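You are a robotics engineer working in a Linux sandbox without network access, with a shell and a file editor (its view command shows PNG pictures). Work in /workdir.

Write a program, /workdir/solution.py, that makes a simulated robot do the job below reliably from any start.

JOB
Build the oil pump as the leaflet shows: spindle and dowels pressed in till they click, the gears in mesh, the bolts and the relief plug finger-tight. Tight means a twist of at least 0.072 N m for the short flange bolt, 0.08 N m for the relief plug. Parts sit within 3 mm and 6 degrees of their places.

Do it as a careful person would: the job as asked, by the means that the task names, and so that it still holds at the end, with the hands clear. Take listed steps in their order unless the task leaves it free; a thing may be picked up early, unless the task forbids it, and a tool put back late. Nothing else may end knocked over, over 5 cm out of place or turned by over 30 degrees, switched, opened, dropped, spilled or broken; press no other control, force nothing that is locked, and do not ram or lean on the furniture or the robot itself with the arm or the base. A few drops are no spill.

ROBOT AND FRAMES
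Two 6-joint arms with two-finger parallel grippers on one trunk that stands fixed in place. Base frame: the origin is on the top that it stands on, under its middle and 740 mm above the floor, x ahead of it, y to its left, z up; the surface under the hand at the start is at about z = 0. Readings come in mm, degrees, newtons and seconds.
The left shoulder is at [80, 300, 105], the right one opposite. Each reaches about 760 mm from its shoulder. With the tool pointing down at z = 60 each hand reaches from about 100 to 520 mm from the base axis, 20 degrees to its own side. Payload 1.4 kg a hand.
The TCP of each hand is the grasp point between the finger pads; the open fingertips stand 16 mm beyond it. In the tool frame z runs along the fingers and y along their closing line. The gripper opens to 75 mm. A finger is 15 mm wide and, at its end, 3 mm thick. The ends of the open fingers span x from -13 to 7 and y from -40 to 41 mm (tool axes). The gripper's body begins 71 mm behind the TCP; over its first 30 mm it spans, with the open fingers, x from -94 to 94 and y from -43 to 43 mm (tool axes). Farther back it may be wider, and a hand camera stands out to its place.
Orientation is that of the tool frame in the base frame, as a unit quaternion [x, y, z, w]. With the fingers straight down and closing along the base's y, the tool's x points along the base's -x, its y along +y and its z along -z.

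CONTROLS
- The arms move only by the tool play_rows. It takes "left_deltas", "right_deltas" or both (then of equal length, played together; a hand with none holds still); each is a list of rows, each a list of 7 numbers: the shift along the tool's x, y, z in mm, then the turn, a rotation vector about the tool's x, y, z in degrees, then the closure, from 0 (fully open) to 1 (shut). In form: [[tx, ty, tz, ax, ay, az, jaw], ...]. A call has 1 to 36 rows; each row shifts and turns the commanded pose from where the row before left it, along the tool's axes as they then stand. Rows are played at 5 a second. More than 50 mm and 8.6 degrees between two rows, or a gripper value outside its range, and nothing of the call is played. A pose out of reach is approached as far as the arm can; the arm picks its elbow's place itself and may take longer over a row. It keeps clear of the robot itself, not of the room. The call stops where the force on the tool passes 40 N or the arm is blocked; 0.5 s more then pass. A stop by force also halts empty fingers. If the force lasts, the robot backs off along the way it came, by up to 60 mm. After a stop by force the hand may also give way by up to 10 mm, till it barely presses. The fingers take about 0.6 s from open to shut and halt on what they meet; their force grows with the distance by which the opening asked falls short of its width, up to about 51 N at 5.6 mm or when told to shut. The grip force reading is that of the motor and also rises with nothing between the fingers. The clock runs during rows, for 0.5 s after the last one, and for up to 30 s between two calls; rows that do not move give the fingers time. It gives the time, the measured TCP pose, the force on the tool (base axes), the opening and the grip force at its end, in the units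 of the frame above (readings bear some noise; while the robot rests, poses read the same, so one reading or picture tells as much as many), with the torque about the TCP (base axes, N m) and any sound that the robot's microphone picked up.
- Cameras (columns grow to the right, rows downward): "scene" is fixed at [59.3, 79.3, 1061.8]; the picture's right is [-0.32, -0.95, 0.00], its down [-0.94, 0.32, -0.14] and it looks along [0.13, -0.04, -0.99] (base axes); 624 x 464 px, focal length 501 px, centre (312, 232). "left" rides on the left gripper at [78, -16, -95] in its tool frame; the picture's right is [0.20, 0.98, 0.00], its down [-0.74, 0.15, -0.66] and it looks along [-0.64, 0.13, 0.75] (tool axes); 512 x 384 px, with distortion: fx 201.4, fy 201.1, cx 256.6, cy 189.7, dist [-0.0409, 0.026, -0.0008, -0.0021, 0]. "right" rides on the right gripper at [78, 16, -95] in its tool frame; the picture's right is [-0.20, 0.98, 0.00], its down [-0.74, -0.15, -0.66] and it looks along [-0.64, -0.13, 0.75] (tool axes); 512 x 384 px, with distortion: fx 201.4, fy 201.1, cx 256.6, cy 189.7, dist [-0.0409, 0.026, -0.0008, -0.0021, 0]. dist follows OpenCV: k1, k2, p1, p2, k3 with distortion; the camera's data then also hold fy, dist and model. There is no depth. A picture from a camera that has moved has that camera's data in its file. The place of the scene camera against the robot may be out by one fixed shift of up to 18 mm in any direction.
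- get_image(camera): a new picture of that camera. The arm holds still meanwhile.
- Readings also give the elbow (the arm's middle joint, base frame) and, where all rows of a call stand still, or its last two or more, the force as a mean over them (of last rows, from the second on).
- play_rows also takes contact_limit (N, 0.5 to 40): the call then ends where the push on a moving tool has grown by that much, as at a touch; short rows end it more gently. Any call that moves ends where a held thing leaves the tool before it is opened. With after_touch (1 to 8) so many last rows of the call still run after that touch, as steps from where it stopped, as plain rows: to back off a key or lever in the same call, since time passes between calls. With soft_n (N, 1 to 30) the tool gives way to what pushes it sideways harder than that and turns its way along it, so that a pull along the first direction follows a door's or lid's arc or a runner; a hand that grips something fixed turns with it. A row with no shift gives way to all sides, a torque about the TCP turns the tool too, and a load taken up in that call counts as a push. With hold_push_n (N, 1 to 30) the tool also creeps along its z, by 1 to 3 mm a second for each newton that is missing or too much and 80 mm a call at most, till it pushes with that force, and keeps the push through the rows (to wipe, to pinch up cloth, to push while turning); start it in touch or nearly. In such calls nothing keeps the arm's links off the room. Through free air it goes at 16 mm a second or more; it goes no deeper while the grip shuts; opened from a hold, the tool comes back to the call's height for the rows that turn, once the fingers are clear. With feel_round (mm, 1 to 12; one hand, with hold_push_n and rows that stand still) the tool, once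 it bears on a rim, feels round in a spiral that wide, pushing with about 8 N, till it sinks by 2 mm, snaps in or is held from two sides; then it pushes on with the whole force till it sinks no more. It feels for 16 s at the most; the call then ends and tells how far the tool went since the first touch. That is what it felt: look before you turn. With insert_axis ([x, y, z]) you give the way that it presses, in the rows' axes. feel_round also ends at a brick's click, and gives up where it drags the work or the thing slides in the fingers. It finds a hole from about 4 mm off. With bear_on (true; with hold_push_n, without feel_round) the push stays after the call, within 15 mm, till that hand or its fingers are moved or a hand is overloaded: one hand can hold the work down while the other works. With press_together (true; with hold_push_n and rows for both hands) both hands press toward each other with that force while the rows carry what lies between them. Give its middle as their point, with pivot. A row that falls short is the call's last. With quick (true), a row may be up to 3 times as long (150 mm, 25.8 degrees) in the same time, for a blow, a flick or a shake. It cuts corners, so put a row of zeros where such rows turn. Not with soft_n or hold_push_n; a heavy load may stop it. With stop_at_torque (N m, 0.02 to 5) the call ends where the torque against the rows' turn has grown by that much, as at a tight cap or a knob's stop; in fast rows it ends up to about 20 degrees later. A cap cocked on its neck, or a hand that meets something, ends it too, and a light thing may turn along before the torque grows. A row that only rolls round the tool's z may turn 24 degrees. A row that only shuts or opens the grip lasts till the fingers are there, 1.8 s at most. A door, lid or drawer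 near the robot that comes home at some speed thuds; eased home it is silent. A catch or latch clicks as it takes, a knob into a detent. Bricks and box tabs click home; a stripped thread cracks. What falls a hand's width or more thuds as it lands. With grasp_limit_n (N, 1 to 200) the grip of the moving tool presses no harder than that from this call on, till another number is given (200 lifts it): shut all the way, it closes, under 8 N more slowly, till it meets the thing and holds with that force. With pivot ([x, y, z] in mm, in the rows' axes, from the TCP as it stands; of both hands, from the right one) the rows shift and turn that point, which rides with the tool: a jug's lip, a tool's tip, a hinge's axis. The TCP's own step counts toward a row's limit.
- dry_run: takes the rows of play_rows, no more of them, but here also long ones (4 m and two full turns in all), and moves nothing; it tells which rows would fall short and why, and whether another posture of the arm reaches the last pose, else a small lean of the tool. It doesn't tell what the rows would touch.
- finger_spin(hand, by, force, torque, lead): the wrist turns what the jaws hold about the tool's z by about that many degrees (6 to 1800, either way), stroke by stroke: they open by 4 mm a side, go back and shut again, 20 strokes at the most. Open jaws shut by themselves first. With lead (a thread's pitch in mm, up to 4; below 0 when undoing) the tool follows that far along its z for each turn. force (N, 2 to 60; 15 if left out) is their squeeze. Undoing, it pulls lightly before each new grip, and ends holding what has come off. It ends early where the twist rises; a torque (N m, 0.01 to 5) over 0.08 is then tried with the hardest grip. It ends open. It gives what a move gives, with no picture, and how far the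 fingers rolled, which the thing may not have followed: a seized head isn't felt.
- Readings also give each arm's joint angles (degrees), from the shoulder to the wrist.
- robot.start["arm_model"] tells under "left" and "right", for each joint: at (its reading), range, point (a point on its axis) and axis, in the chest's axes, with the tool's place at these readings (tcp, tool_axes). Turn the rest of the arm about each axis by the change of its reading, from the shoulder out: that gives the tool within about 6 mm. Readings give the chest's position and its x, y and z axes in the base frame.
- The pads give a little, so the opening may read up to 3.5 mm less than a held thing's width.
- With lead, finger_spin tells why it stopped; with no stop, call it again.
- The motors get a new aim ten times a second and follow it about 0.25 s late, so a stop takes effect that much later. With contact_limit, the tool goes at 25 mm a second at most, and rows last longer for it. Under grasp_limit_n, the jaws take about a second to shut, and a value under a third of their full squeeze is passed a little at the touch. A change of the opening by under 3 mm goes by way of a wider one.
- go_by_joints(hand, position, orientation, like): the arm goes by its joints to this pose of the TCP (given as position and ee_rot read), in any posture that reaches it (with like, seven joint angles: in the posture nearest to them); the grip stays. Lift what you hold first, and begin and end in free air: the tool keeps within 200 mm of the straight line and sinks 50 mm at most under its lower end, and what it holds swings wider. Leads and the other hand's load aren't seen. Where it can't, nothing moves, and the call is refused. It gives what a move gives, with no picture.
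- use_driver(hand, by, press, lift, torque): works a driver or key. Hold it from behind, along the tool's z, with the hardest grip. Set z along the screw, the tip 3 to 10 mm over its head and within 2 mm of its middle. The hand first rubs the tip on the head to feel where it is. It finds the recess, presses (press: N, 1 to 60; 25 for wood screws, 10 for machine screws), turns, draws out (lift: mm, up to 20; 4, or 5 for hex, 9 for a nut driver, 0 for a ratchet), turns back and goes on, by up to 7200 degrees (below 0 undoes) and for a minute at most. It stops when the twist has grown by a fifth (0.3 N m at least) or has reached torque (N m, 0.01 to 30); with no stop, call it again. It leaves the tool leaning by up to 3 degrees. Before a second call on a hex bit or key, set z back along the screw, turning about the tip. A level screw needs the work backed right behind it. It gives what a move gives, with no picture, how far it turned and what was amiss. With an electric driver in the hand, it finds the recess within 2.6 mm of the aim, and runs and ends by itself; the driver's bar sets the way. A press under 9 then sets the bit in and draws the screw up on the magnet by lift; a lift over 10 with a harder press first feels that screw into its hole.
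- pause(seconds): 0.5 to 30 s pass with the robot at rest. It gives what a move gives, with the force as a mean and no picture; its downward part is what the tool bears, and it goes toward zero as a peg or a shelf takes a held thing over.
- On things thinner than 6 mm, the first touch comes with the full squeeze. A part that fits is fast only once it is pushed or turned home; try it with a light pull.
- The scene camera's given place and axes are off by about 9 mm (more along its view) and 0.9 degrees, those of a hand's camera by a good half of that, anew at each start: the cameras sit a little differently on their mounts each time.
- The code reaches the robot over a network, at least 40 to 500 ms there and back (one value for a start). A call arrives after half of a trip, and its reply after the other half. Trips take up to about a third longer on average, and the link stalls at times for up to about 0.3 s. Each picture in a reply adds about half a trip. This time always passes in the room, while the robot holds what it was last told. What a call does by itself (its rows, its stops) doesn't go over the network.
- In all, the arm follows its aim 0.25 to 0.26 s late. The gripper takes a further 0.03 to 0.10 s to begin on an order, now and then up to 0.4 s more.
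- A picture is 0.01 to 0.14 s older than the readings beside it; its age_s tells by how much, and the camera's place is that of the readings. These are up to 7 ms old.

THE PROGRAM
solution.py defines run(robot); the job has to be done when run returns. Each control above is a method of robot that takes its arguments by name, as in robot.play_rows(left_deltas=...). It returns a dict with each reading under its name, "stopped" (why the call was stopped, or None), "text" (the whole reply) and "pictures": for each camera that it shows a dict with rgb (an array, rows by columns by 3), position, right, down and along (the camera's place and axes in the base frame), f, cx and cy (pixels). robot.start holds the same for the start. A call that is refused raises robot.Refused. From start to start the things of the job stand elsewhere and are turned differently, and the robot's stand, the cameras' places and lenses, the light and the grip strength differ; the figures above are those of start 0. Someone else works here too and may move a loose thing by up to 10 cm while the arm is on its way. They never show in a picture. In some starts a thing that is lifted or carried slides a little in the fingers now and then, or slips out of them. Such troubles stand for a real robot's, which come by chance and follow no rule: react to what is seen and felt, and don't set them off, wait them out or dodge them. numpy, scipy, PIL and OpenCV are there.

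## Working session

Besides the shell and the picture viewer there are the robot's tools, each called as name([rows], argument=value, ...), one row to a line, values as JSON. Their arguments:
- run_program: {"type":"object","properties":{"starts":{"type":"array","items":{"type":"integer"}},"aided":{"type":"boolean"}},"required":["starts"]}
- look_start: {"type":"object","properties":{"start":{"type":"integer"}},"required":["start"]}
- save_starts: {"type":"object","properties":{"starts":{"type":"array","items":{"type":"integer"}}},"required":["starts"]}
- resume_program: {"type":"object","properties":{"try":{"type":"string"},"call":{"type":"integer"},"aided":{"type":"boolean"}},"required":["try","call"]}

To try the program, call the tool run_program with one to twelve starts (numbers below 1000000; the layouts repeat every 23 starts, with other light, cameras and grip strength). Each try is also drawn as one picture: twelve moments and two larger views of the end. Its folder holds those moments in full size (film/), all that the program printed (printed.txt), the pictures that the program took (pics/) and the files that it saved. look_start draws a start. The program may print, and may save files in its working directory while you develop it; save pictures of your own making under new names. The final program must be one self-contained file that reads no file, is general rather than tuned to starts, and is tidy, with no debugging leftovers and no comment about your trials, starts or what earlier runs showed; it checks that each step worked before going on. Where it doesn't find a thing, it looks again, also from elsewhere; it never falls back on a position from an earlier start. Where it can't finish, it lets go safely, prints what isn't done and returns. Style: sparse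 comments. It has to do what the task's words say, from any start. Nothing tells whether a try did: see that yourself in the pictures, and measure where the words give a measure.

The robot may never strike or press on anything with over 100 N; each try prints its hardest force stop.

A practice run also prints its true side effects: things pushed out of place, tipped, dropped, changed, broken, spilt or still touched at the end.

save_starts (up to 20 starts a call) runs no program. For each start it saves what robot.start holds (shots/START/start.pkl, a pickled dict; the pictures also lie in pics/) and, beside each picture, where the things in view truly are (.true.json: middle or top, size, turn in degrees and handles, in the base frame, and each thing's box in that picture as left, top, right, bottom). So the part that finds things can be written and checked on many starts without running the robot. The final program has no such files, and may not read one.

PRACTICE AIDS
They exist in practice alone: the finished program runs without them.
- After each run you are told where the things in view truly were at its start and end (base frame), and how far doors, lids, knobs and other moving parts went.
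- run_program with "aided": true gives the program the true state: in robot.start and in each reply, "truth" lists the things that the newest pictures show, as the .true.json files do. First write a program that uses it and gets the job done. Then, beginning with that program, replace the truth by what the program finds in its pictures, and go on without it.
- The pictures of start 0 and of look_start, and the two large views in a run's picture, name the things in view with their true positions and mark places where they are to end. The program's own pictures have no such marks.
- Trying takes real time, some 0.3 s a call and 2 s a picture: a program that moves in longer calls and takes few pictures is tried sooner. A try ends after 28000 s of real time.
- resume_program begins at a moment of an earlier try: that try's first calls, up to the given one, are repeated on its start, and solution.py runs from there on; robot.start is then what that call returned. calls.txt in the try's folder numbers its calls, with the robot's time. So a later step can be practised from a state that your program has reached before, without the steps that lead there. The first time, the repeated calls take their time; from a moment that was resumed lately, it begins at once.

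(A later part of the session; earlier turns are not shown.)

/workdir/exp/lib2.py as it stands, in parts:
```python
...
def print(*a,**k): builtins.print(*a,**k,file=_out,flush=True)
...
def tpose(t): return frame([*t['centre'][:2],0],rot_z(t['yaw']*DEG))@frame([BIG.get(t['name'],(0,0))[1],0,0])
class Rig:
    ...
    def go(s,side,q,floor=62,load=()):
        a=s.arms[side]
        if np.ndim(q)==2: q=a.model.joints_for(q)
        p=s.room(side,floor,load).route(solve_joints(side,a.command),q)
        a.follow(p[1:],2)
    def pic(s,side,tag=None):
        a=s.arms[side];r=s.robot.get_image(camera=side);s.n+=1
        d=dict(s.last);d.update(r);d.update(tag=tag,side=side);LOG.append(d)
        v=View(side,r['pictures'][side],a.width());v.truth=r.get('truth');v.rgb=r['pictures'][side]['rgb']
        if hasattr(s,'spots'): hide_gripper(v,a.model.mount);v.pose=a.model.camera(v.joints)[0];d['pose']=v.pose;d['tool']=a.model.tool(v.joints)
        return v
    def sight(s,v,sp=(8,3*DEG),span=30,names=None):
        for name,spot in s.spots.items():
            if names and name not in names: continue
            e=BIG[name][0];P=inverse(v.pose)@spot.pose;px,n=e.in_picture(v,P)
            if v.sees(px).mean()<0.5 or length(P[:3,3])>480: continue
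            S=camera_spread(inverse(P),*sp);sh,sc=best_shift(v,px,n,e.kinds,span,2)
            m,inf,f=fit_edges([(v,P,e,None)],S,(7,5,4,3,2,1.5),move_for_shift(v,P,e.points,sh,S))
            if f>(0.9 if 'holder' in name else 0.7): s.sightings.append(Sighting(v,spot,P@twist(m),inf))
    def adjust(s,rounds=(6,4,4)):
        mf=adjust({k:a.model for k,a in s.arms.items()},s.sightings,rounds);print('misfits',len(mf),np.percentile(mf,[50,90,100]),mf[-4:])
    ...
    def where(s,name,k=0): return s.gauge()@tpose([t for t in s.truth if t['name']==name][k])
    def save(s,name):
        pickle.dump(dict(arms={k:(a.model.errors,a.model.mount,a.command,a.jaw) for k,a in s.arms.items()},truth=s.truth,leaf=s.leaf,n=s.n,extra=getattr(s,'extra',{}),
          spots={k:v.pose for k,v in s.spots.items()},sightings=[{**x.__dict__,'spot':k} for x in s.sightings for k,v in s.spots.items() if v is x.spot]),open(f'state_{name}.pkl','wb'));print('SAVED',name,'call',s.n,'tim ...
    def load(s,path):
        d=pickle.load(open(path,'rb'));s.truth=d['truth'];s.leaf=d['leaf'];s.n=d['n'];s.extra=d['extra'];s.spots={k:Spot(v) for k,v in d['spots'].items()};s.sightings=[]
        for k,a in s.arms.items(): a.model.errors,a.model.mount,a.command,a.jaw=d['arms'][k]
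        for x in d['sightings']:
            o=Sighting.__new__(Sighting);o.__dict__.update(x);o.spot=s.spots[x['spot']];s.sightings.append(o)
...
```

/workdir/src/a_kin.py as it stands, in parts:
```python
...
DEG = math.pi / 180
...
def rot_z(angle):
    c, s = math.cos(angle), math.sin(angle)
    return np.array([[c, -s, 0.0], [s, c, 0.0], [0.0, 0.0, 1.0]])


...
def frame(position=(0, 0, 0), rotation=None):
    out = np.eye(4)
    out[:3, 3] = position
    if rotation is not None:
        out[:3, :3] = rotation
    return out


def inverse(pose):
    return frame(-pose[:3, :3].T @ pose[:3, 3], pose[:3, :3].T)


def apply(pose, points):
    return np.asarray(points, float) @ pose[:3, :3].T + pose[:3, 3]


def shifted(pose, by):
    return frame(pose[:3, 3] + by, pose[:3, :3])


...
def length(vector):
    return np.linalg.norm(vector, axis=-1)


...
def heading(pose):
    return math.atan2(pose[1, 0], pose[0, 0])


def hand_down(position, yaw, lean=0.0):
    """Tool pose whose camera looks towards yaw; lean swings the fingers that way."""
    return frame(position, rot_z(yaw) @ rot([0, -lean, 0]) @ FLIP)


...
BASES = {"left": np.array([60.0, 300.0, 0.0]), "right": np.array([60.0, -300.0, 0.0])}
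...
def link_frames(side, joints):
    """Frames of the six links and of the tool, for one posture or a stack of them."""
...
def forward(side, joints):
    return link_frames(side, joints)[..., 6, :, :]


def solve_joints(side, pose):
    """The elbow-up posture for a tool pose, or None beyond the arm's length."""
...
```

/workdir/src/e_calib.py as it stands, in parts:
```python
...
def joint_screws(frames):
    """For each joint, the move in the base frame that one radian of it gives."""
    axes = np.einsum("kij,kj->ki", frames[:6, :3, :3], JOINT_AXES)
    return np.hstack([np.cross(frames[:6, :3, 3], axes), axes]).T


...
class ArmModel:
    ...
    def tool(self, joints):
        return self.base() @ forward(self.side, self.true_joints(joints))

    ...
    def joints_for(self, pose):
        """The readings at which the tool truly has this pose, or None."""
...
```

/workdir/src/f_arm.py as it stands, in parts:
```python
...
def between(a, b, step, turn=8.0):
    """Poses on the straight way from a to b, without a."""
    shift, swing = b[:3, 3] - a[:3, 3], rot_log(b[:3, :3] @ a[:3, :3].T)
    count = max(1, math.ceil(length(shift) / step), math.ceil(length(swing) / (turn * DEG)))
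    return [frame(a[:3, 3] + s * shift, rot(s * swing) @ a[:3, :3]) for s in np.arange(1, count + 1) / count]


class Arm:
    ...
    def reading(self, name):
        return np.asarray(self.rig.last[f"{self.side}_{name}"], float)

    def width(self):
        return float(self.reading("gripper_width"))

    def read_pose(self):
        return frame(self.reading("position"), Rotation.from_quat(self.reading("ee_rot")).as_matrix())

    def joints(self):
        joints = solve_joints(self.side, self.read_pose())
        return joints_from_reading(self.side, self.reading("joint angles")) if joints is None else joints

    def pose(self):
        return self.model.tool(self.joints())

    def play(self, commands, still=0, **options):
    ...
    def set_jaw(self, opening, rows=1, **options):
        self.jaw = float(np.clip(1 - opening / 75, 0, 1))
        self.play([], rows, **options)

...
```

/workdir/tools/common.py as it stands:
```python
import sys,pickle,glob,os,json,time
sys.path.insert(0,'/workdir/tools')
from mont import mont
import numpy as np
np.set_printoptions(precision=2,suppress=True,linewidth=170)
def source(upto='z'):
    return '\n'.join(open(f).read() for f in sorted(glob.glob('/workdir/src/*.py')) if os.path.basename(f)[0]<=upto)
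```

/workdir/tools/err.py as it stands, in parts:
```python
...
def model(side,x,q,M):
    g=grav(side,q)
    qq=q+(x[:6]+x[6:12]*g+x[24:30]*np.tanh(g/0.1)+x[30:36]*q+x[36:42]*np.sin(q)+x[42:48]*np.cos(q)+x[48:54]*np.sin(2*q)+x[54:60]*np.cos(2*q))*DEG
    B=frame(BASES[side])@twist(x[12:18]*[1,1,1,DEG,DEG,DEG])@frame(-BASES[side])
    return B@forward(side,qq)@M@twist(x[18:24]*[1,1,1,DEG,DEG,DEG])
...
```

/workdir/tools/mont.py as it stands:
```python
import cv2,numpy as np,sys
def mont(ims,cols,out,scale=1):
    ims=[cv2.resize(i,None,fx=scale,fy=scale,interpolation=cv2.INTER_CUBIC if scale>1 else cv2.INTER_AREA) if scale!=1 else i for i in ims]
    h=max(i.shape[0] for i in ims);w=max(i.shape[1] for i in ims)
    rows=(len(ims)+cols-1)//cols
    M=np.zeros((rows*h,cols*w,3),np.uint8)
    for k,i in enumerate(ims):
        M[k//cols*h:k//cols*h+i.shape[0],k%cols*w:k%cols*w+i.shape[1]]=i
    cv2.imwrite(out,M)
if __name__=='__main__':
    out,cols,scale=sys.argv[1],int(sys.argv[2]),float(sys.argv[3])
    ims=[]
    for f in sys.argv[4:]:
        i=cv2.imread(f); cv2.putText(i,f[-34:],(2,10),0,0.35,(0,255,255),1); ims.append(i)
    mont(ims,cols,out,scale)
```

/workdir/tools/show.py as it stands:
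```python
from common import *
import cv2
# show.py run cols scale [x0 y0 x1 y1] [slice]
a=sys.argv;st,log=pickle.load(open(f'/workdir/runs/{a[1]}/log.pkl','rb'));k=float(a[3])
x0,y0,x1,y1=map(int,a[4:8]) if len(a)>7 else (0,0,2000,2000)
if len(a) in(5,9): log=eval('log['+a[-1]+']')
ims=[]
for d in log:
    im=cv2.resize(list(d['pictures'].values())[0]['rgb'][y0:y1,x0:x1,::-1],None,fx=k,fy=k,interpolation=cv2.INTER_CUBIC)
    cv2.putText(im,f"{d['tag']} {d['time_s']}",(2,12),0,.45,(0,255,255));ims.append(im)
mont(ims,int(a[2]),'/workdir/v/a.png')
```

View /workdir/v/a.png

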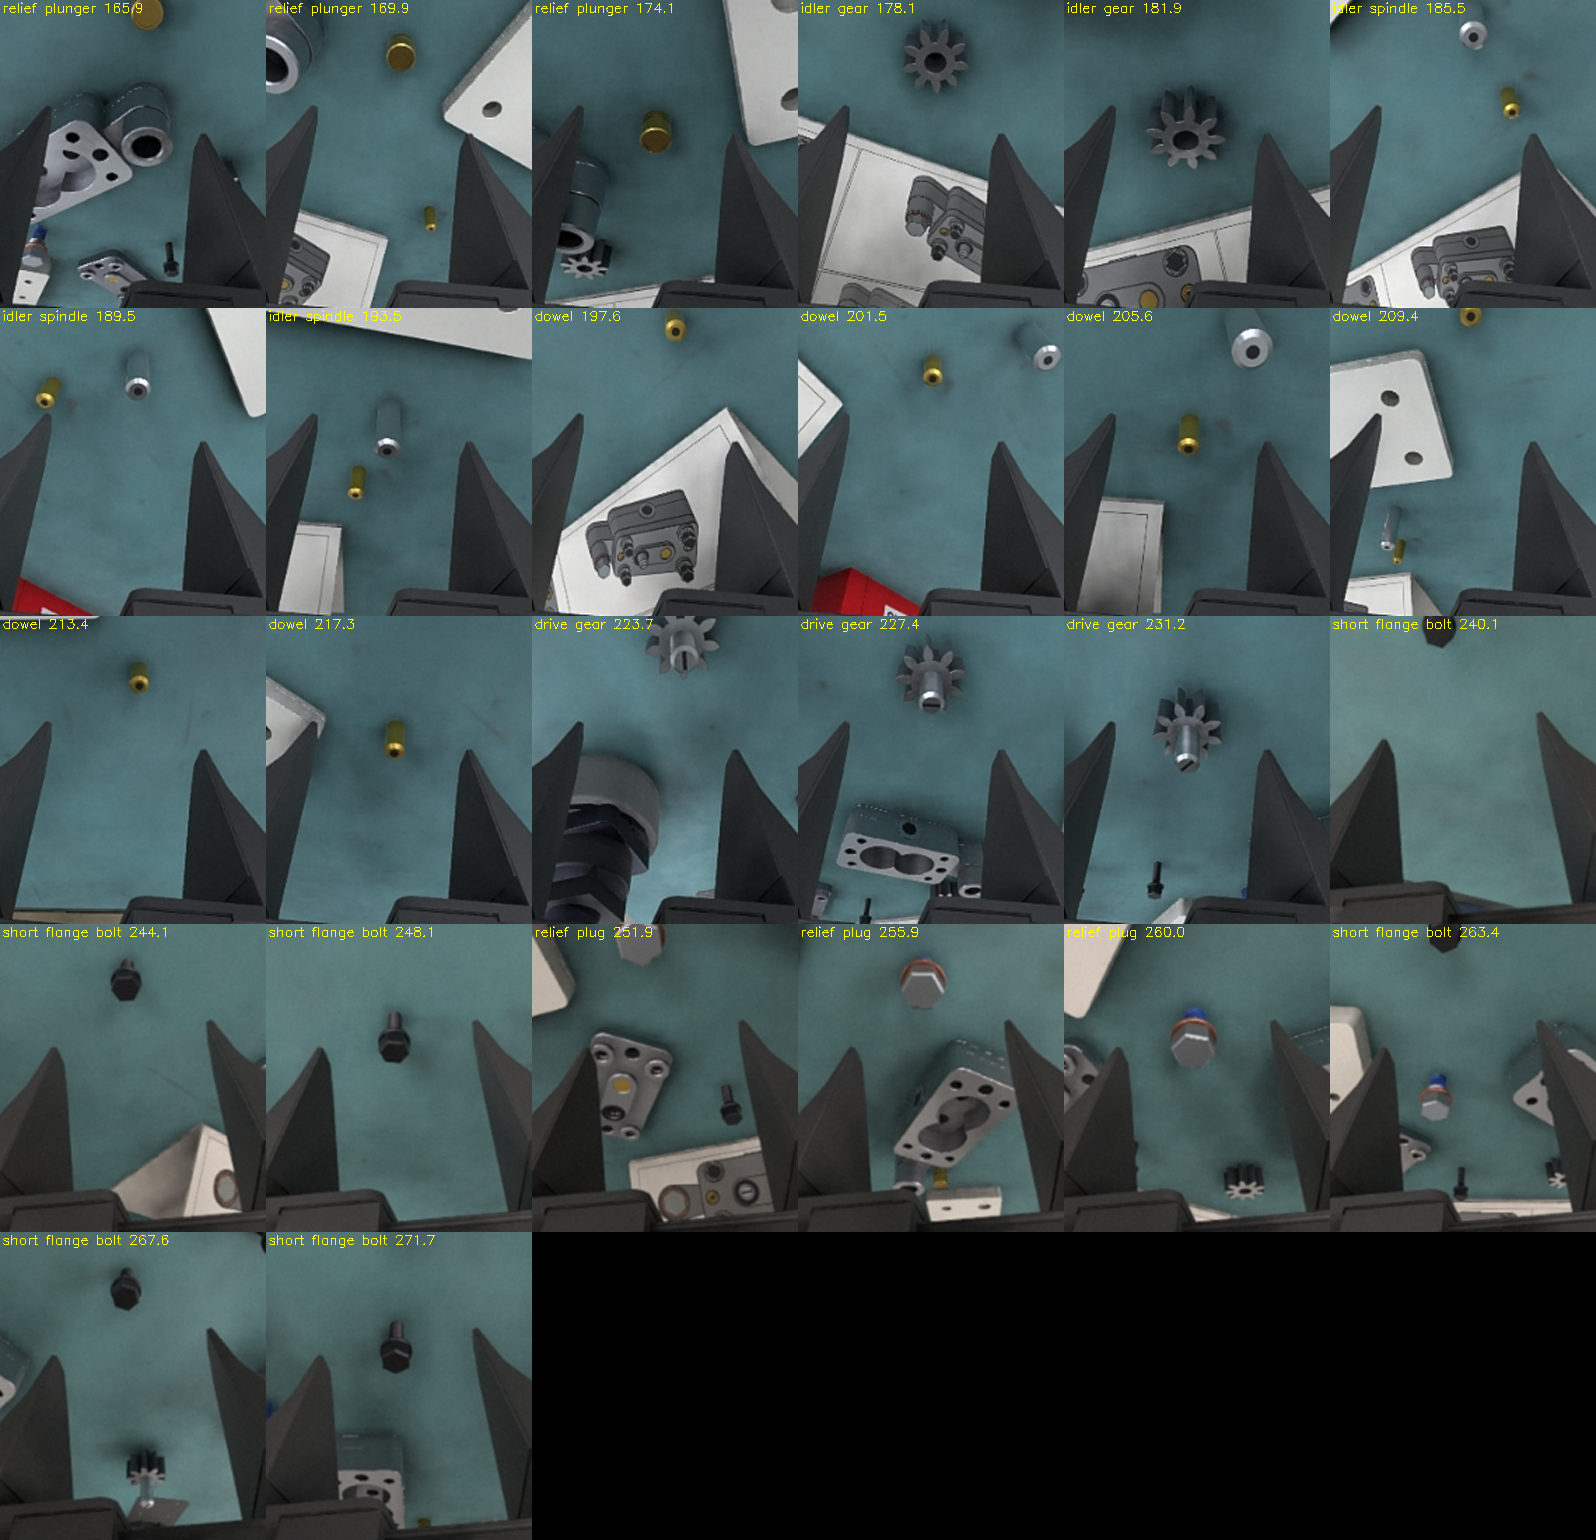

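```bash
cd /workdir && python - <<'E'
import sys;sys.path.insert(0,'tools')
from common import *
st,log=pickle.load(open('runs/011_start0/log.pkl','rb'))
for d in log: print(d['tag'],d['time_s'],d['tool'][:3,3],d['tool'][:3,2],d[d['side']+'_wrist_force'])
E
python tools/show.py 011_start0 4 5 215 125 285 210 "2:"; python - <<'E'
import sys;sys.path.insert(0,'/workdir/tools')
from common import *
import cv2
st,log=pickle.load(open('/workdir/runs/011_start0/log.pkl','rb'))
mont([cv2.resize(list(log[i]['pictures'].values())[0]['rgb'][120:210,212:288,::-1],None,fx=5,fy=5,interpolation=cv2.INTER_CUBIC) for i in (2,4,7,10,16,19,22,25)],4,'/workdir/v/a.png')
E
```

```text
relief plunger 165.9 [312.57 119.71  68.71] [-0.  0. -1.] [0.2, -0.6, -0.2]
relief plunger 169.9 [324.42 173.1   69.39] [ 0.  0. -1.] [0.4, -0.2, 0.2]
relief plunger 174.1 [300.62 167.33  29.05] [-0.  0. -1.] [-1.6, 0.7, 3.2]
idler gear 178.1 [428.29  73.67  72.81] [ 0.01 -0.   -1.  ] [0.5, -0.7, 0.4]
idler gear 181.9 [409.11  70.4   24.91] [ 0.01 -0.   -1.  ] [0.4, -0.7, -0.5]
idler spindle 185.5 [397.56 252.07  60.95] [ 0.  0. -1.] [0.1, 0.4, -0.4]
idler spindle 189.5 [385.3  302.29  61.59] [ 0.01  0.   -1.  ] [0.7, 0.2, 0.2]
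idler spindle 193.5 [371.5  288.09  39.86] [ 0.01  0.   -1.  ] [-0.4, 0.2, 0.8]
dowel 197.6 [448.75 237.49  64.2 ] [ 0.01 -0.   -1.  ] [-4.0, 1.1, -1.2]
dowel 201.5 [436.5  287.84  62.39] [ 0. -0. -1.] [-1.7, -0.6, -0.1]
dowel 205.6 [426.63 273.34  21.29] [ 0.01 -0.01 -1.  ] [1.3, -0.3, 0.8]
dowel 209.4 [264.26 365.69  64.51] [ 0.  0. -1.] [0.8, 0.2, -0.2]
dowel 213.4 [222.96 402.36  63.82] [ 0.   -0.01 -1.  ] [0.4, -0.6, -0.2]
dowel 217.3 [217.77 381.44  30.7 ] [ 0.01 -0.   -1.  ] [-0.1, -0.3, 0.9]
drive gear 223.7 [94.61 76.42 80.47] [ 0.  0. -1.] [0.6, 1.1, -0.7]
drive gear 227.4 [139.1  103.81  79.45] [ 0.  0. -1.] [0.4, -1.7, 0.0]
drive gear 231.2 [120.41 112.91  60.67] [ 0.  0. -1.] [1.1, -1.6, -0.7]
short flange bolt 240.1 [ 460.56 -332.87   69.72] [ 0.01  0.   -1.  ] [-1.1, -0.4, -0.4]
short flange bolt 244.1 [ 445.16 -284.15   69.01] [-0. -0. -1.] [1.2, -0.2, 0.1]
short flange bolt 248.1 [ 430.89 -298.9    42.9 ] [ 0.  0. -1.] [-0.4, -0.3, -0.6]
relief plug 251.9 [335.07 -68.38  68.38] [-0.  0. -1.] [0.2, 0.4, 0.6]
relief plug 255.9 [289.34 -46.47  69.64] [-0.  0. -1.] [0.7, 0.8, -0.2]
relief plug 260.0 [290.09 -66.42  45.23] [ 0.  0. -1.] [-0.3, 0.3, 0.5]
short flange bolt 263.4 [218.57 -50.    70.78] [-0.  0. -1.] [0.7, 0.5, -0.7]
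short flange bolt 267.6 [167.02 -42.32  70.76] [-0.  0. -1.] [-0.8, 0.3, 0.0]
short flange bolt 271.7 [173.97 -60.63  42.06] [-0.    0.01 -1.  ] [0.3, -0.6, 0.1]
```

View /workdir/v/a.png

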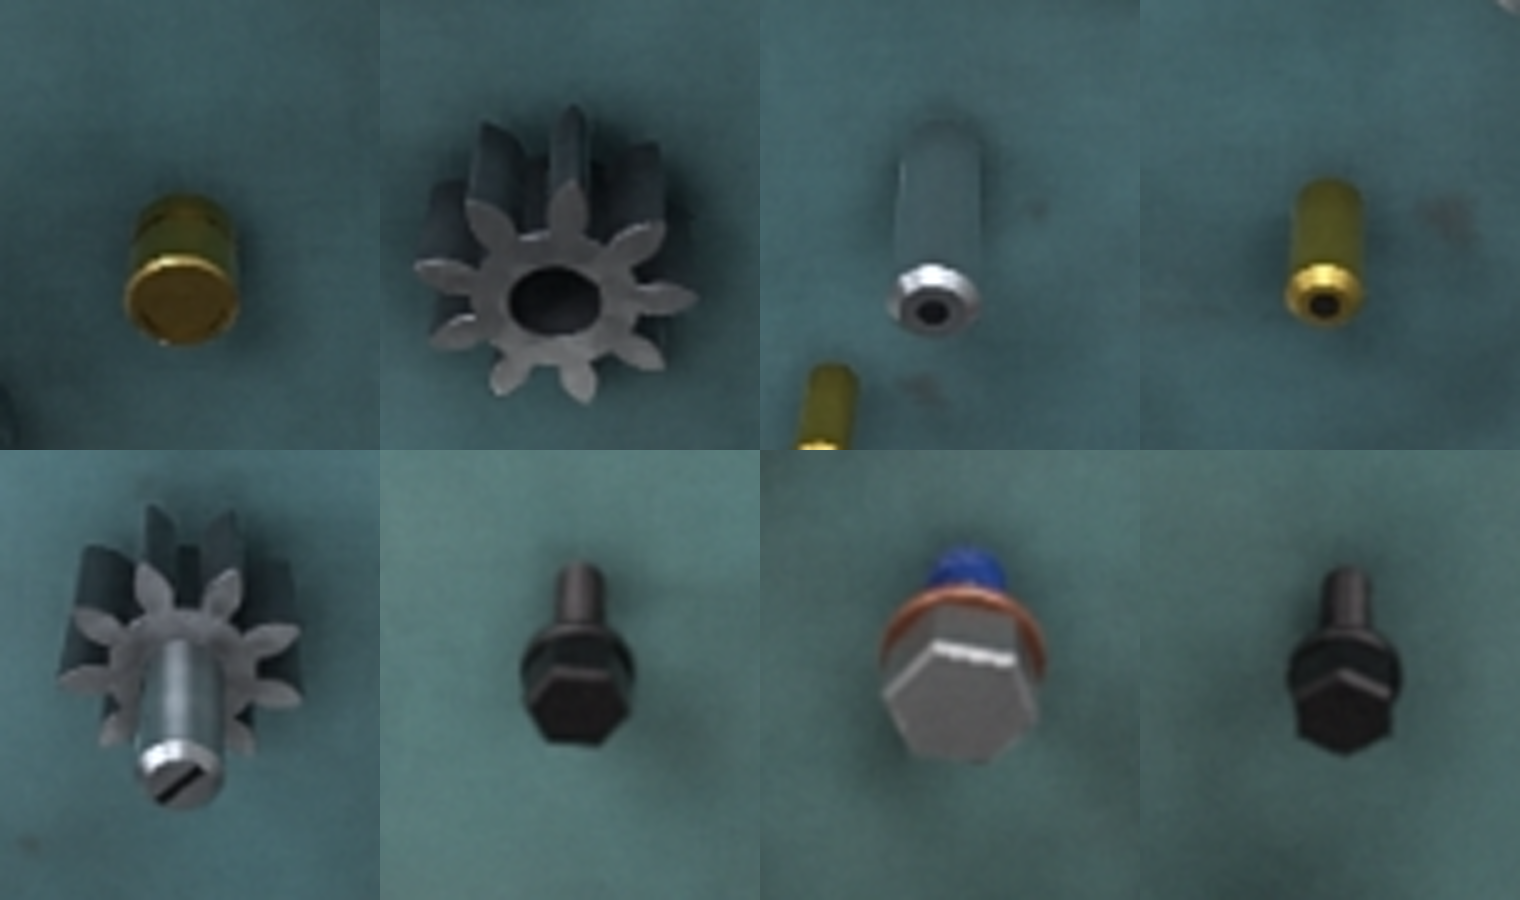

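```bash
cd /workdir
cat > exp/lib3.py <<'E'
def radial(side,p): return math.atan2(p[1]-BASES[side][1],p[0]-60)
def aim(a,T): return forward(a.side,a.model.joints_for(T))
def aimed(a): return a.model.tool(solve_joints(a.side,a.command))
def line(a,T,step=12,still=0,turn=8,**kw): return a.play([aim(a,P) for P in between(aimed(a),T,step,turn)],still,**kw)
def settle(a,T,tol=0.5,step=15):
    for k in range(4):
        q=a.model.joints_for(T)
        a.play([aim(a,P) for P in between(aimed(a),T,step)]+[forward(a.side,q+x*DEG*np.array([1,1,-1,1,1,1])) for x in [.6,-.5,.4,-.3,.2,-.1,0]],1)
        e=a.pose()[:3,3]-T[:3,3];print('  settle',e)
        if length(e[:2])<tol and abs(e[2])<1.2: break
        a.command=a.read_pose()
def st(a,ref,tag=''):
    T=inverse(ref)@a.pose();C=inverse(ref)@aimed(a)
    print(tag,'n',a.rig.n,'t',a.rig.last['time_s'],'pos',T[:3,3],'tilt',T[:2,2]/DEG,'yaw %.1f'%(heading(T)/DEG),'cmd',C[:3,3],'F',ref[:3,:3].T@a.reading('wrist_force'),'M',a.reading('wrist_torque'),'w',a.width(),a.reading('gripper_force'))
def tr(R,v,*names):
    B=[t for t in v.truth if t['name']=='oil pump body']
    if B: R.tB=tpose(B[0])
    for t in v.truth:
        if t['name'] in names: print('   truth',t['name'],t['centre'],t['yaw'],'tilt',t['tilt'],t['foot_top_z'],apply(inverse(R.tB),t['centre']) if hasattr(R,'tB') else '',{k:x for k,x in t.items() if k not in('name','centre','yaw','tilt','foot_top_z','size','box')})
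def pick(R,side,name,k,tip,opening,yaw=None,lift=85,**kw):
    a=R.arms[side];W=R.where(name,k);p=W[:3,3];yaw=radial(side,p) if yaw is None else yaw
    a.jaw=1-opening/75;R.go(side,hand_down(p+[0,0,lift],yaw));settle(a,hand_down(p+[0,0,tip+16],yaw),0.7);R.pic(side,name+' open')
    a.set_jaw(0,**kw);st(a,frame(p),'grip');line(a,hand_down(p+[0,0,lift],yaw),20,1);st(a,frame(p),'lift');tr(R,R.pic(side,name+' held'),name)
def over(R,side,xy,z,yaw=None,look=True,high=90):
    a=R.arms[side];H=R.spots['oil pump body'].pose@frame([*xy,0]);yaw=radial(side,H[:3,3]) if yaw is None else yaw
    R.go(side,hand_down(H[:3,3]+[0,0,max(high,z+5)],yaw));line(a,hand_down(H[:3,3]+[0,0,z+3],yaw),12,2)
    if look: R.sight(R.pic(side,'over'),(3,1*DEG),8);R.adjust()
    H=R.spots['oil pump body'].pose@frame([*xy,0]);T=hand_down(H[:3,3]+[0,0,z],yaw);settle(a,T);return H,T
def at(T,z): return frame([*T[:2,3],z],T[:3,:3])
E
cat > exp/e6.py <<'E'
def main(R):
    R.load('/workdir/runs/010_start0/state_survey.pkl');a=R.arms['left']
    pick(R,'left','dowel',0,15,35)
    H,T=over(R,'left',(44.5,0),35+15+16+4);st(a,H);R.save('d1')
    for z in (66,63,60,56,52,48,44,38,30,22):
        line(a,at(T,z),2,1);st(a,H)
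        if z in(56,44,22): tr(R,R.pic('left','in'),'dowel','oil pump body')
    line(a,at(T,a.pose()[2,3]),5,1);st(a,H);line(a,at(T,a.pose()[2,3]+8),4,1);st(a,H,'pull');line(a,at(T,aimed(a)[2,3]-8),4,1)
    a.set_jaw(25);line(a,at(T,90),15,1);tr(R,R.pic('left','done'),'dowel','oil pump body')
    pick(R,'left','dowel',1,15,35)
    H,T=over(R,'left',(-44.5+2,2),35+15+16+3);st(a,H);R.save('d2')
    a.play([],5,hold_push_n=20,feel_round=5);st(a,H);tr(R,R.pic('left','felt'),'dowel','oil pump body')
    a.play([],3);st(a,H)
    a.command=a.read_pose();line(a,shifted(a.pose(),[0,0,10]),5,1);st(a,H)
    a.set_jaw(25);st(a,H);line(a,at(T,110),15,1);st(a,H);a.command=a.read_pose();tr(R,R.pic('left','done'),'dowel','oil pump body');R.save('d3')
E
tools/mk lib3 e6
```

```text
(no output)
```

resume_program(try="010_start0", call=36, aided=true)

```text
start 0: the program ran to its end; ended at 145 s after 51 calls; force stops 0; side effects: none; picture: runs/012_start0/film.png
truly, at the start (base frame, mm): oil pump body middle [286.0, 61.0, 25.0], turned 56.0 degrees; idler gear middle [399.0, 70.0, 10.0], turned -169.0 degrees; drive gear middle [109.0, 110.0, 28.0], turned -106.0 degrees; pump cover middle [393.0, -125.0, 8.0], turned -35.0 degrees; relief plunger middle [294.0, 165.0, 9.0], turned 41.0 degrees; idler spindle middle [360.0, 287.0, 20.0], turned -42.0 degrees; dowel middle [413.0, 274.0, 12.0], turned -38.0 degrees; short flange bolt middle [425.0, -298.0, 18.0], turned 163.0 degrees; short flange bolt middle [101.0, -105.0, 18.0], turned -94.0 degrees; short flange bolt middle [166.0, -62.0, 18.0], turned -35.0 degrees; short flange bolt middle [416.0, -41.0, 18.0], turned -70.0 degrees; relief plug middle [283.0, -67.0, 18.0], turned 83.0 degrees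; pump parts holder middle [270.0, 280.0, 7.0], turned -90.0 degrees; short bolt holder middle [265.0, -190.0, 11.0], turned -90.0 degrees; leaflet middle [581.0, 59.0, 133.0], turned -87.0 degrees; red bench bin middle [690.0, 530.0, 38.0], turned -88.0 degrees
truly, at the end (base frame, mm): oil pump body middle [285.0, 62.0, 25.0], turned 56.0 degrees; idler gear middle [399.0, 70.0, 10.0], turned -169.0 degrees; drive gear middle [109.0, 110.0, 28.0], turned -106.0 degrees; pump cover middle [393.0, -125.0, 8.0], turned -35.0 degrees; relief plunger middle [294.0, 165.0, 9.0], turned 41.0 degrees; idler spindle middle [360.0, 287.0, 20.0], turned -42.0 degrees; dowel middle [245.0, 19.0, 46.0], turned -110.0 degrees; dowel middle [299.0, 83.0, 35.0], turned -75.0 degrees; short flange bolt middle [425.0, -298.0, 18.0], turned 163.0 degrees; short flange bolt middle [101.0, -105.0, 18.0], turned -94.0 degrees; short flange bolt middle [166.0, -62.0, 18.0], turned -35.0 degrees; relief plug middle [283.0, -67.0, 18.0], turned 83.0 degrees; short bolt holder middle [265.0, -190.0, 11.0], turned -90.0 degrees; pump parts holder middle [270.0, 280.0, 7.0], turned -90.0 degrees; leaflet middle [581.0, 59.0, 133.0], turned -87.0 degrees
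```

```bash
cd /workdir && r=$(ls runs | tail -1); cat runs/$r/out.txt; python tools/show.py $r 5 2 175 120 335 290
```

```text
  settle [ 0.1   0.06 -0.06]
grip n 40 t 62.1 pos [ 0.1  -0.02 31.04] tilt [ 0.11 -0.07] yaw 175.9 cmd [-0.  0. 31.] F [ 0.2 -0.6  0.4] M [-0.01 -0.02 -0.01] w 8.8 51.2
lift n 41 t 63.6 pos [-0.06  0.88 81.02] tilt [-0.33 -0.05] yaw 175.9 cmd [-0.  0. 85.] F [ 0.2 -0.5 -0.5] M [ 0.   -0.01 -0.03] w 8.8 50.9
   truth dowel [207.0, 381.0, 12.0] -27.0 tilt 0 [0.0, 23.0] [240.62 244.44  12.  ] {}
   truth dowel [412.0, 275.0, 61.0] -38.0 tilt 4 [49.0, 73.0] [267.37  15.21  61.  ] {}
misfits 20 [1.03 2.11 3.75] [0.77 0.16 0.31 1.43]
  settle [-0.34 -0.19 -0.77]
 n 46 t 70.5 pos [-0.34  0.17 69.23] tilt [-0.13  0.2 ] yaw 83.0 cmd [ 0.  0. 70.] F [ 0.3   0.09 -0.3 ] M [ 0.02 -0.01 -0.03] w 8.4 50.9
SAVED d1 call 46 time 70.5
 n 47 t 71.8 pos [-0.12 -0.51 66.5 ] tilt [-0.07 -0.02] yaw 82.9 cmd [ 0.  0. 66.] F [-0.54 -1.34  0.7 ] M [-0.01 -0.08 -0.03] w 8.4 50.8
 n 48 t 73.0 pos [ 0.16 -0.92 65.38] tilt [-0.02 -0.24] yaw 83.0 cmd [ 0.  0. 63.] F [-0.88 -0.84  1.9 ] M [ 0.   -0.01 -0.02] w 8.4 51.3
 n 49 t 74.3 pos [ 0.1  -0.84 63.98] tilt [-0.02 -0.24] yaw 83.0 cmd [ 0.  0. 60.] F [-0.3  -1.17  2.6 ] M [-0.01 -0.01 -0.01] w 8.4 51.0
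 n 50 t 75.5 pos [ 0.18 -0.92 61.98] tilt [-0.13 -0.27] yaw 83.0 cmd [ 0.  0. 56.] F [ 0.09 -1.03  4.9 ] M [ 0.03 -0.02 -0.01] w 8.4 50.8
   truth oil pump body [285.0, 61.0, 25.0] 56.0 tilt 0 [0.0, 50.0] [19.5  0.  25. ] {}
   truth dowel [207.0, 381.0, 12.0] -27.0 tilt 0 [0.0, 23.0] [241.17 243.61  12.  ] {}
   truth dowel [299.0, 82.0, 41.0] -75.0 tilt 2 [29.0, 52.0] [44.74  0.14 41.  ] {}
 n 52 t 77.0 pos [-0.22 -0.7  60.94] tilt [-0.21 -0.4 ] yaw 83.0 cmd [ 0.  0. 52.] F [-0.62 -2.11  6.3 ] M [-0.01 -0.07  0.  ] w 8.4 50.8
 n 53 t 78.3 pos [-0.28 -0.61 59.94] tilt [-0.21 -0.41] yaw 83.0 cmd [ 0.  0. 48.] F [-0.26 -2.47  7.2 ] M [-0.01 -0.01  0.02] w 8.4 50.9
   ## 54 play_rows 79.6 None ['heard: snap']
 n 54 t 79.6 pos [-0.71 -0.4  56.46] tilt [-0.19 -0.98] yaw 82.9 cmd [ 0.  0. 44.] F [-0.8  -0.42  6.7 ] M [ 0.04 -0.03 -0.04] w 8.4 51.2
   truth oil pump body [285.0, 61.0, 25.0] 56.0 tilt 0 [0.0, 50.0] [19.5  0.  25. ] {}
   truth dowel [207.0, 381.0, 12.0] -27.0 tilt 0 [0.0, 23.0] [241.17 243.61  12.  ] {}
   truth dowel [299.0, 82.0, 35.0] -75.0 tilt 2 [23.0, 47.0] [44.74  0.14 35.  ] {}
 n 56 t 81.3 pos [-0.71 -0.4  55.96] tilt [-0.19 -0.98] yaw 82.9 cmd [ 0.  0. 38.] F [-0.05 -1.   11.4 ] M [ 0.   -0.02 -0.05] w 8.4 51.0
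 n 57 t 83.0 pos [-0.73 -0.19 55.7 ] tilt [-0.28 -1.59] yaw 83.0 cmd [ 0.  0. 30.] F [-0.96 -0.9  14.  ] M [ 0.01 -0.06  0.  ] w 8.4 51.5
 n 58 t 84.7 pos [-1.02 -0.14 55.45] tilt [-0.36 -1.73] yaw 82.9 cmd [ 0.  0. 22.] F [-0.07 -1.5  18.1 ] M [ 0.01 -0.05  0.  ] w 8.4 50.5
   truth oil pump body [285.0, 61.0, 25.0] 56.0 tilt 0 [0.0, 50.0] [19.5  0.  25. ] {}
   truth dowel [207.0, 381.0, 12.0] -27.0 tilt 0 [0.0, 23.0] [241.17 243.61  12.  ] {}
   truth dowel [299.0, 82.0, 35.0] -75.0 tilt 2 [23.0, 46.0] [44.74  0.14 35.  ] {}
 n 60 t 87.2 pos [-0.68  0.82 56.65] tilt [-0.22 -0.88] yaw 82.9 cmd [ 0.    0.   55.45] F [ 0.67  3.47 -1.1 ] M [-0.01 -0.01  0.  ] w 8.4 50.8
pull n 61 t 88.7 pos [-0.69  0.1  57.46] tilt [-0.05  0.33] yaw 82.8 cmd [ 0.    0.   64.65] F [-0.81  1.02 -3.7 ] M [ 0.01  0.   -0.05] w 8.4 51.1
   truth oil pump body [285.0, 62.0, 25.0] 56.0 tilt 0 [0.0, 50.0] [19.5  0.  25. ] {}
   truth dowel [207.0, 381.0, 12.0] -27.0 tilt 0 [0.0, 23.0] [240.35 243.05  12.  ] {}
   truth dowel [299.0, 83.0, 35.0] -75.0 tilt 1 [23.0, 47.0] [44.74  0.14 35.  ] {}
  settle [-0.5 -0.5  0.6]
  settle [-0.65 -0.3  -0.29]
  settle [0.36 0.34 0.54]
grip n 71 t 105.2 pos [ 0.23  0.58 31.53] tilt [0.27 0.05] yaw -152.4 cmd [-0. -0. 31.] F [-0.6 -0.8  0.1] M [-0.01 -0.02 -0.01] w 8.4 51.2
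lift n 72 t 106.7 pos [ 0.82  0.24 84.44] tilt [ 0.07 -0.02] yaw -152.4 cmd [-0. -0. 85.] F [ 0.2 -0.2 -0.4] M [ 0.03  0.01 -0.04] w 8.4 50.9
   truth dowel [207.0, 380.0, 65.0] -27.0 tilt 1 [53.0, 76.0] [239.52 242.49  65.  ] {}
   truth dowel [299.0, 83.0, 35.0] -75.0 tilt 1 [23.0, 47.0] [44.74  0.14 35.  ] {}
misfits 21 [1.01 2.1  4.01] [0.16 0.69 1.01 1.13]
  settle [-0.08  1.03 -1.44]
  settle [ 0.06 -0.82  0.02]
  settle [ 0.67 -0.02 -0.4 ]
  settle [-0.25  0.06 -0.13]
 n 80 t 122.0 pos [-0.09  0.24 68.87] tilt [0.08 0.13] yaw 68.6 cmd [ 0.  0. 69.] F [ 0.08  0.42 -1.1 ] M [ 0.   -0.02  0.01] w 8.4 50.9
SAVED d2 call 80 time 122.0
   ## 81 play_rows 139.6 None ['the left tool went since the first touch: [-1.2, 0.5, 0.2]']
 n 81 t 139.6 pos [ 0.28  1.26 66.18] tilt [-0.4 -2.9] yaw 68.4 cmd [ 0.  0. 69.] F [-1.07 -1.09  8.9 ] M [-0.02 -0.06  0.02] w 8.4 50.9
   truth oil pump body [285.0, 62.0, 25.0] 56.0 tilt 0 [0.0, 50.0] [19.5  0.  25. ] {}
   truth dowel [248.0, 14.0, 46.0] -110.0 tilt 2 [34.0, 58.0] [-40.98   3.83  46.  ] {}
   truth dowel [299.0, 83.0, 35.0] -75.0 tilt 1 [23.0, 47.0] [44.74  0.14 35.  ] {}
 n 83 t 141.2 pos [ 0.22  1.34 66.18] tilt [-0.4 -2.9] yaw 68.4 cmd [ 0.  0. 69.] F [ 0.84 -0.52  9.  ] M [ 0.   -0.08  0.02] w 8.4 51.3
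 n 84 t 142.4 pos [ 2.17  6.   66.37] tilt [ 0.02 -1.6 ] yaw 68.4 cmd [ 0.22  1.34 76.18] F [0.46 1.64 2.1 ] M [-0.03 -0.08  0.01] w 8.4 51.0
 n 85 t 143.5 pos [ 3.19  5.67 62.09] tilt [ 0.28 -0.66] yaw 68.4 cmd [ 0.22  1.34 76.18] F [0.24 0.89 0.6 ] M [-0.01 -0.01 -0.01] w 24.8 0.1
 n 86 t 145.0 pos [ 2.92  3.7  93.53] tilt [0.7  2.77] yaw 68.5 cmd [  0.   0. 110.] F [-0.23  0.69 -1.2 ] M [ 0.01  0.   -0.03] w 24.8 0.1
   truth oil pump body [285.0, 62.0, 25.0] 56.0 tilt 0 [0.0, 50.0] [19.5  0.  25. ] {}
   truth dowel [245.0, 19.0, 46.0] -110.0 tilt 0 [34.0, 57.0] [-38.52   9.12  46.  ] {}
   truth dowel [299.0, 83.0, 35.0] -75.0 tilt 1 [23.0, 47.0] [44.74  0.14 35.  ] {}
SAVED d3 call 87 time 145.0
real 119.25053572654724
```

View /workdir/v/a.png

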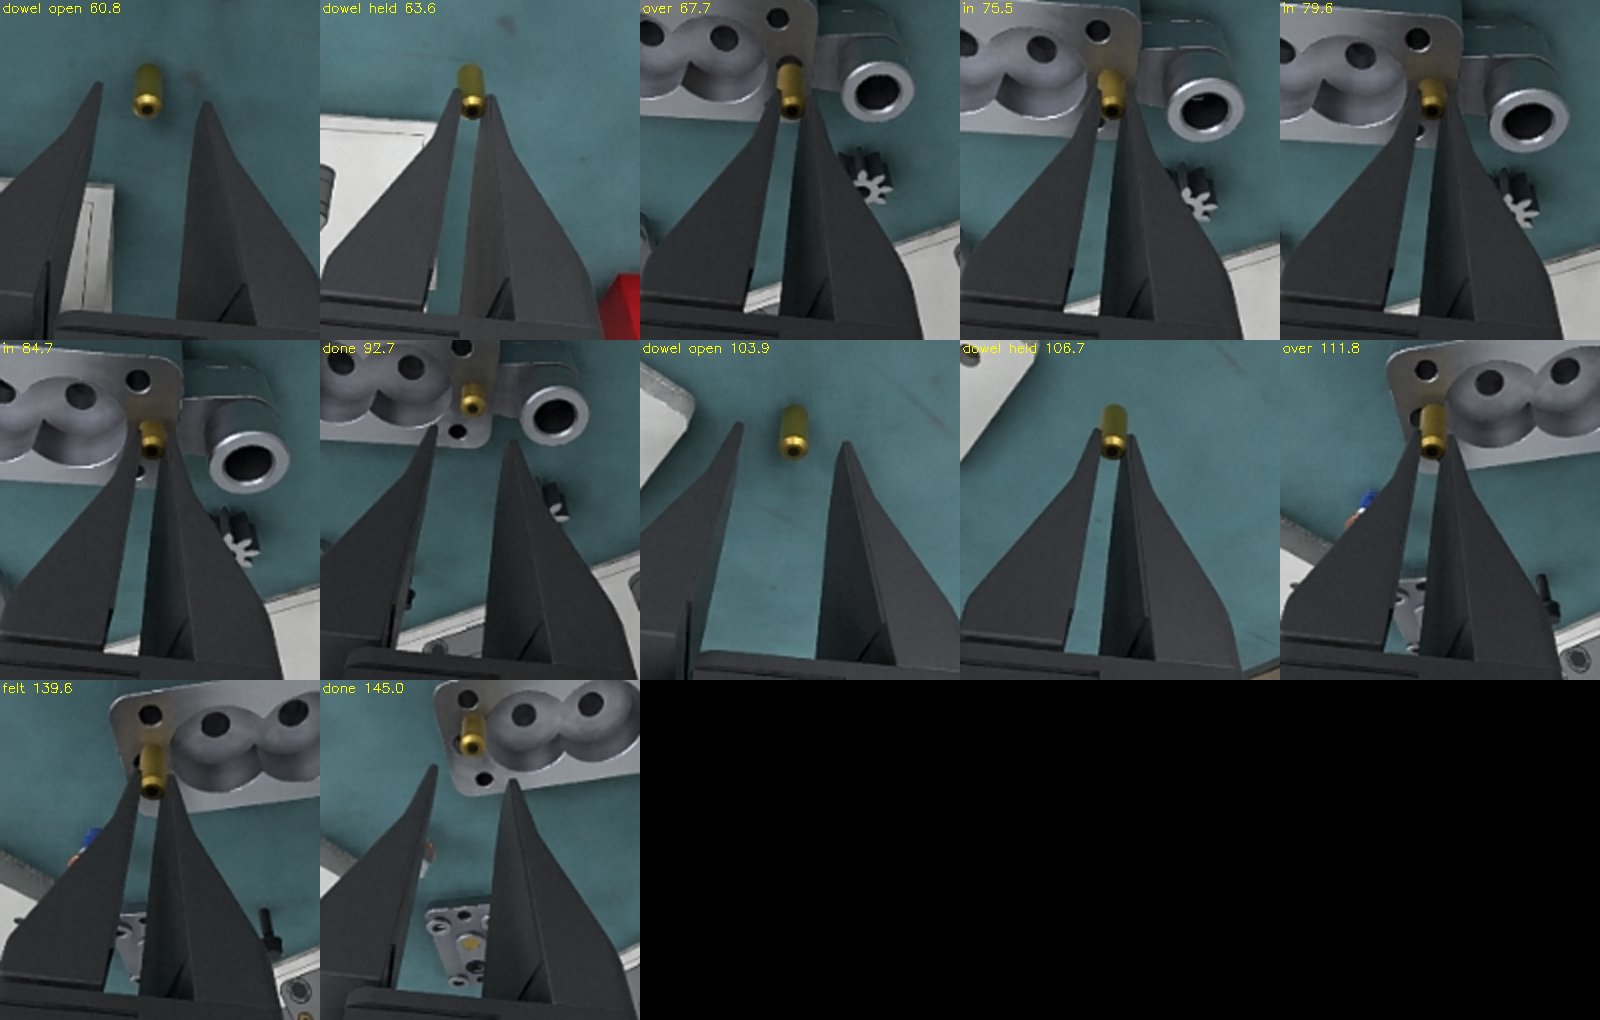

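```bash
cd /workdir
cat >> exp/lib3.py <<'E'
KS=np.array([80,80,80,10,10,10.])*1000
KL=[]
def pushed(a,T,F):
    q=a.model.joints_for(T);fr=link_frames(a.side,q);f=np.array([0,0,-F]);w=np.r_[f,np.cross(apply(fr[6],[0,0,20]),f)]
    return forward(a.side,q+joint_screws(fr).T@w/KS)
def press(a,T,F,H,n=3,still=1):
    P=pushed(a,at(T,a.pose()[2,3]),F);a.play(between(a.command,P,max(2,length(P[:3,3]-a.command[:3,3])/n)),still);st(a,H,'press %.1f'%F)
    q=a.joints();fr=link_frames(a.side,q);f=a.reading('wrist_force');w=np.r_[f,np.cross(fr[6,:3,3],f)+1000*a.reading('wrist_torque')]
    if abs(F)>9: print('     K',joint_screws(fr).T@w/(q-solve_joints(a.side,a.command))/1000,(q-solve_joints(a.side,a.command))/DEG)
def leave(R,a,T,opening,*names,z=90):
    a.set_jaw(opening);line(a,at(T,z),12,1);tr(R,R.pic(a.side,'done'),'oil pump body',*names)
E
cat > exp/e7.py <<'E'
def main(R):
    R.load('/workdir/runs/012_start0/state_d2.pkl');a=R.arms['left']
    H,T=over(R,'left',(-44.5,0),35+15+16+3);st(a,H)
    for F in (3,3,6,10,14,0): press(a,T,F,H)
    leave(R,a,T,25,'dowel')
    pick(R,'left','idler spindle',0,26,35)
    H,T=over(R,'left',(-16,0),15+26+16+3,high=105);st(a,H);R.save('s')
    for F in (3,3,6,8,10,14,20,0): press(a,T,F,H)
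    leave(R,a,T,22,'idler spindle');R.save('s2')
    pick(R,'left','idler gear',0,12,60)
    H,T=over(R,'left',(-16,0),46+12+16+3,yaw=(56-0)*DEG,high=95);st(a,H);R.save('i')
    for F in (2,2,2,2,2,2,2,3,0): press(a,T,F,H)
    tr(R,R.pic('left','in'),'idler gear')
    leave(R,a,T,50,'idler gear');R.save('i2')
    pick(R,'left','drive gear',0,40,35,lift=115)
    H,T=over(R,'left',(16,0),35+40+16-3,high=115);st(a,H);R.save('g')
    for F in (2,2,2,2,2): press(a,T,F,H)
    tr(R,R.pic('left','in'),'idler gear','drive gear')
    for k in range(8):
        T=T@frame(rotation=rot_z(6*DEG));press(a,T,2,H)
    tr(R,R.pic('left','in'),'idler gear','drive gear')
    for F in (3,5,0): press(a,T,F,H)
    leave(R,a,T,30,'idler gear','drive gear',z=100)
    R.go('left',np.array([60,-10,95,80,0,0])*DEG);R.save('g2')
E
tools/mk lib3 e7
```

```text
(no output)
```

resume_program(try="012_start0", call=80, aided=true)

```text
start 0: the program ran to its end; ended at 269 s after 99 calls; force stops 0; side effects: none; picture: runs/013_start0/film.png
truly, at the start (base frame, mm): oil pump body middle [286.0, 61.0, 25.0], turned 56.0 degrees; idler gear middle [399.0, 70.0, 10.0], turned -169.0 degrees; drive gear middle [109.0, 110.0, 28.0], turned -106.0 degrees; pump cover middle [393.0, -125.0, 8.0], turned -35.0 degrees; relief plunger middle [294.0, 165.0, 9.0], turned 41.0 degrees; idler spindle middle [360.0, 287.0, 20.0], turned -42.0 degrees; dowel middle [413.0, 274.0, 12.0], turned -38.0 degrees; short flange bolt middle [425.0, -298.0, 18.0], turned 163.0 degrees; short flange bolt middle [101.0, -105.0, 18.0], turned -94.0 degrees; short flange bolt middle [166.0, -62.0, 18.0], turned -35.0 degrees; short flange bolt middle [416.0, -41.0, 18.0], turned -70.0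 degrees; relief plug middle [283.0, -67.0, 18.0], turned 83.0 degrees; pump parts holder middle [270.0, 280.0, 7.0], turned -90.0 degrees; short bolt holder middle [265.0, -190.0, 11.0], turned -90.0 degrees; leaflet middle [581.0, 59.0, 133.0], turned -87.0 degrees; red bench bin middle [690.0, 530.0, 38.0], turned -88.0 degrees
truly, at the end (base frame, mm): oil pump body middle [286.0, 62.0, 25.0], turned 57.0 degrees; idler gear middle [267.0, 32.0, 24.0], turned -80.0 degrees; drive gear middle [285.0, 62.0, 46.0], turned -125.0 degrees; pump cover middle [393.0, -125.0, 8.0], turned -35.0 degrees; relief plunger middle [294.0, 165.0, 9.0], turned 41.0 degrees; idler spindle middle [267.0, 32.0, 23.0], turned -91.0 degrees; dowel middle [251.0, 8.0, 35.0], turned -110.0 degrees; dowel middle [300.0, 83.0, 35.0], turned -75.0 degrees; short flange bolt middle [425.0, -298.0, 18.0], turned 163.0 degrees; short flange bolt middle [101.0, -105.0, 18.0], turned -94.0 degrees; short flange bolt middle [166.0, -62.0, 18.0], turned -35.0 degrees; short flange bolt middle [416.0, -41.0, 18.0], turned -70.0 degrees; relief plug middle [283.0, -67.0, 18.0], turned 83.0 degrees; pump parts holder middle [270.0, 280.0, 7.0], turned -90.0 degrees; short bolt holder middle [265.0, -190.0, 11.0], turned -90.0 degrees
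```

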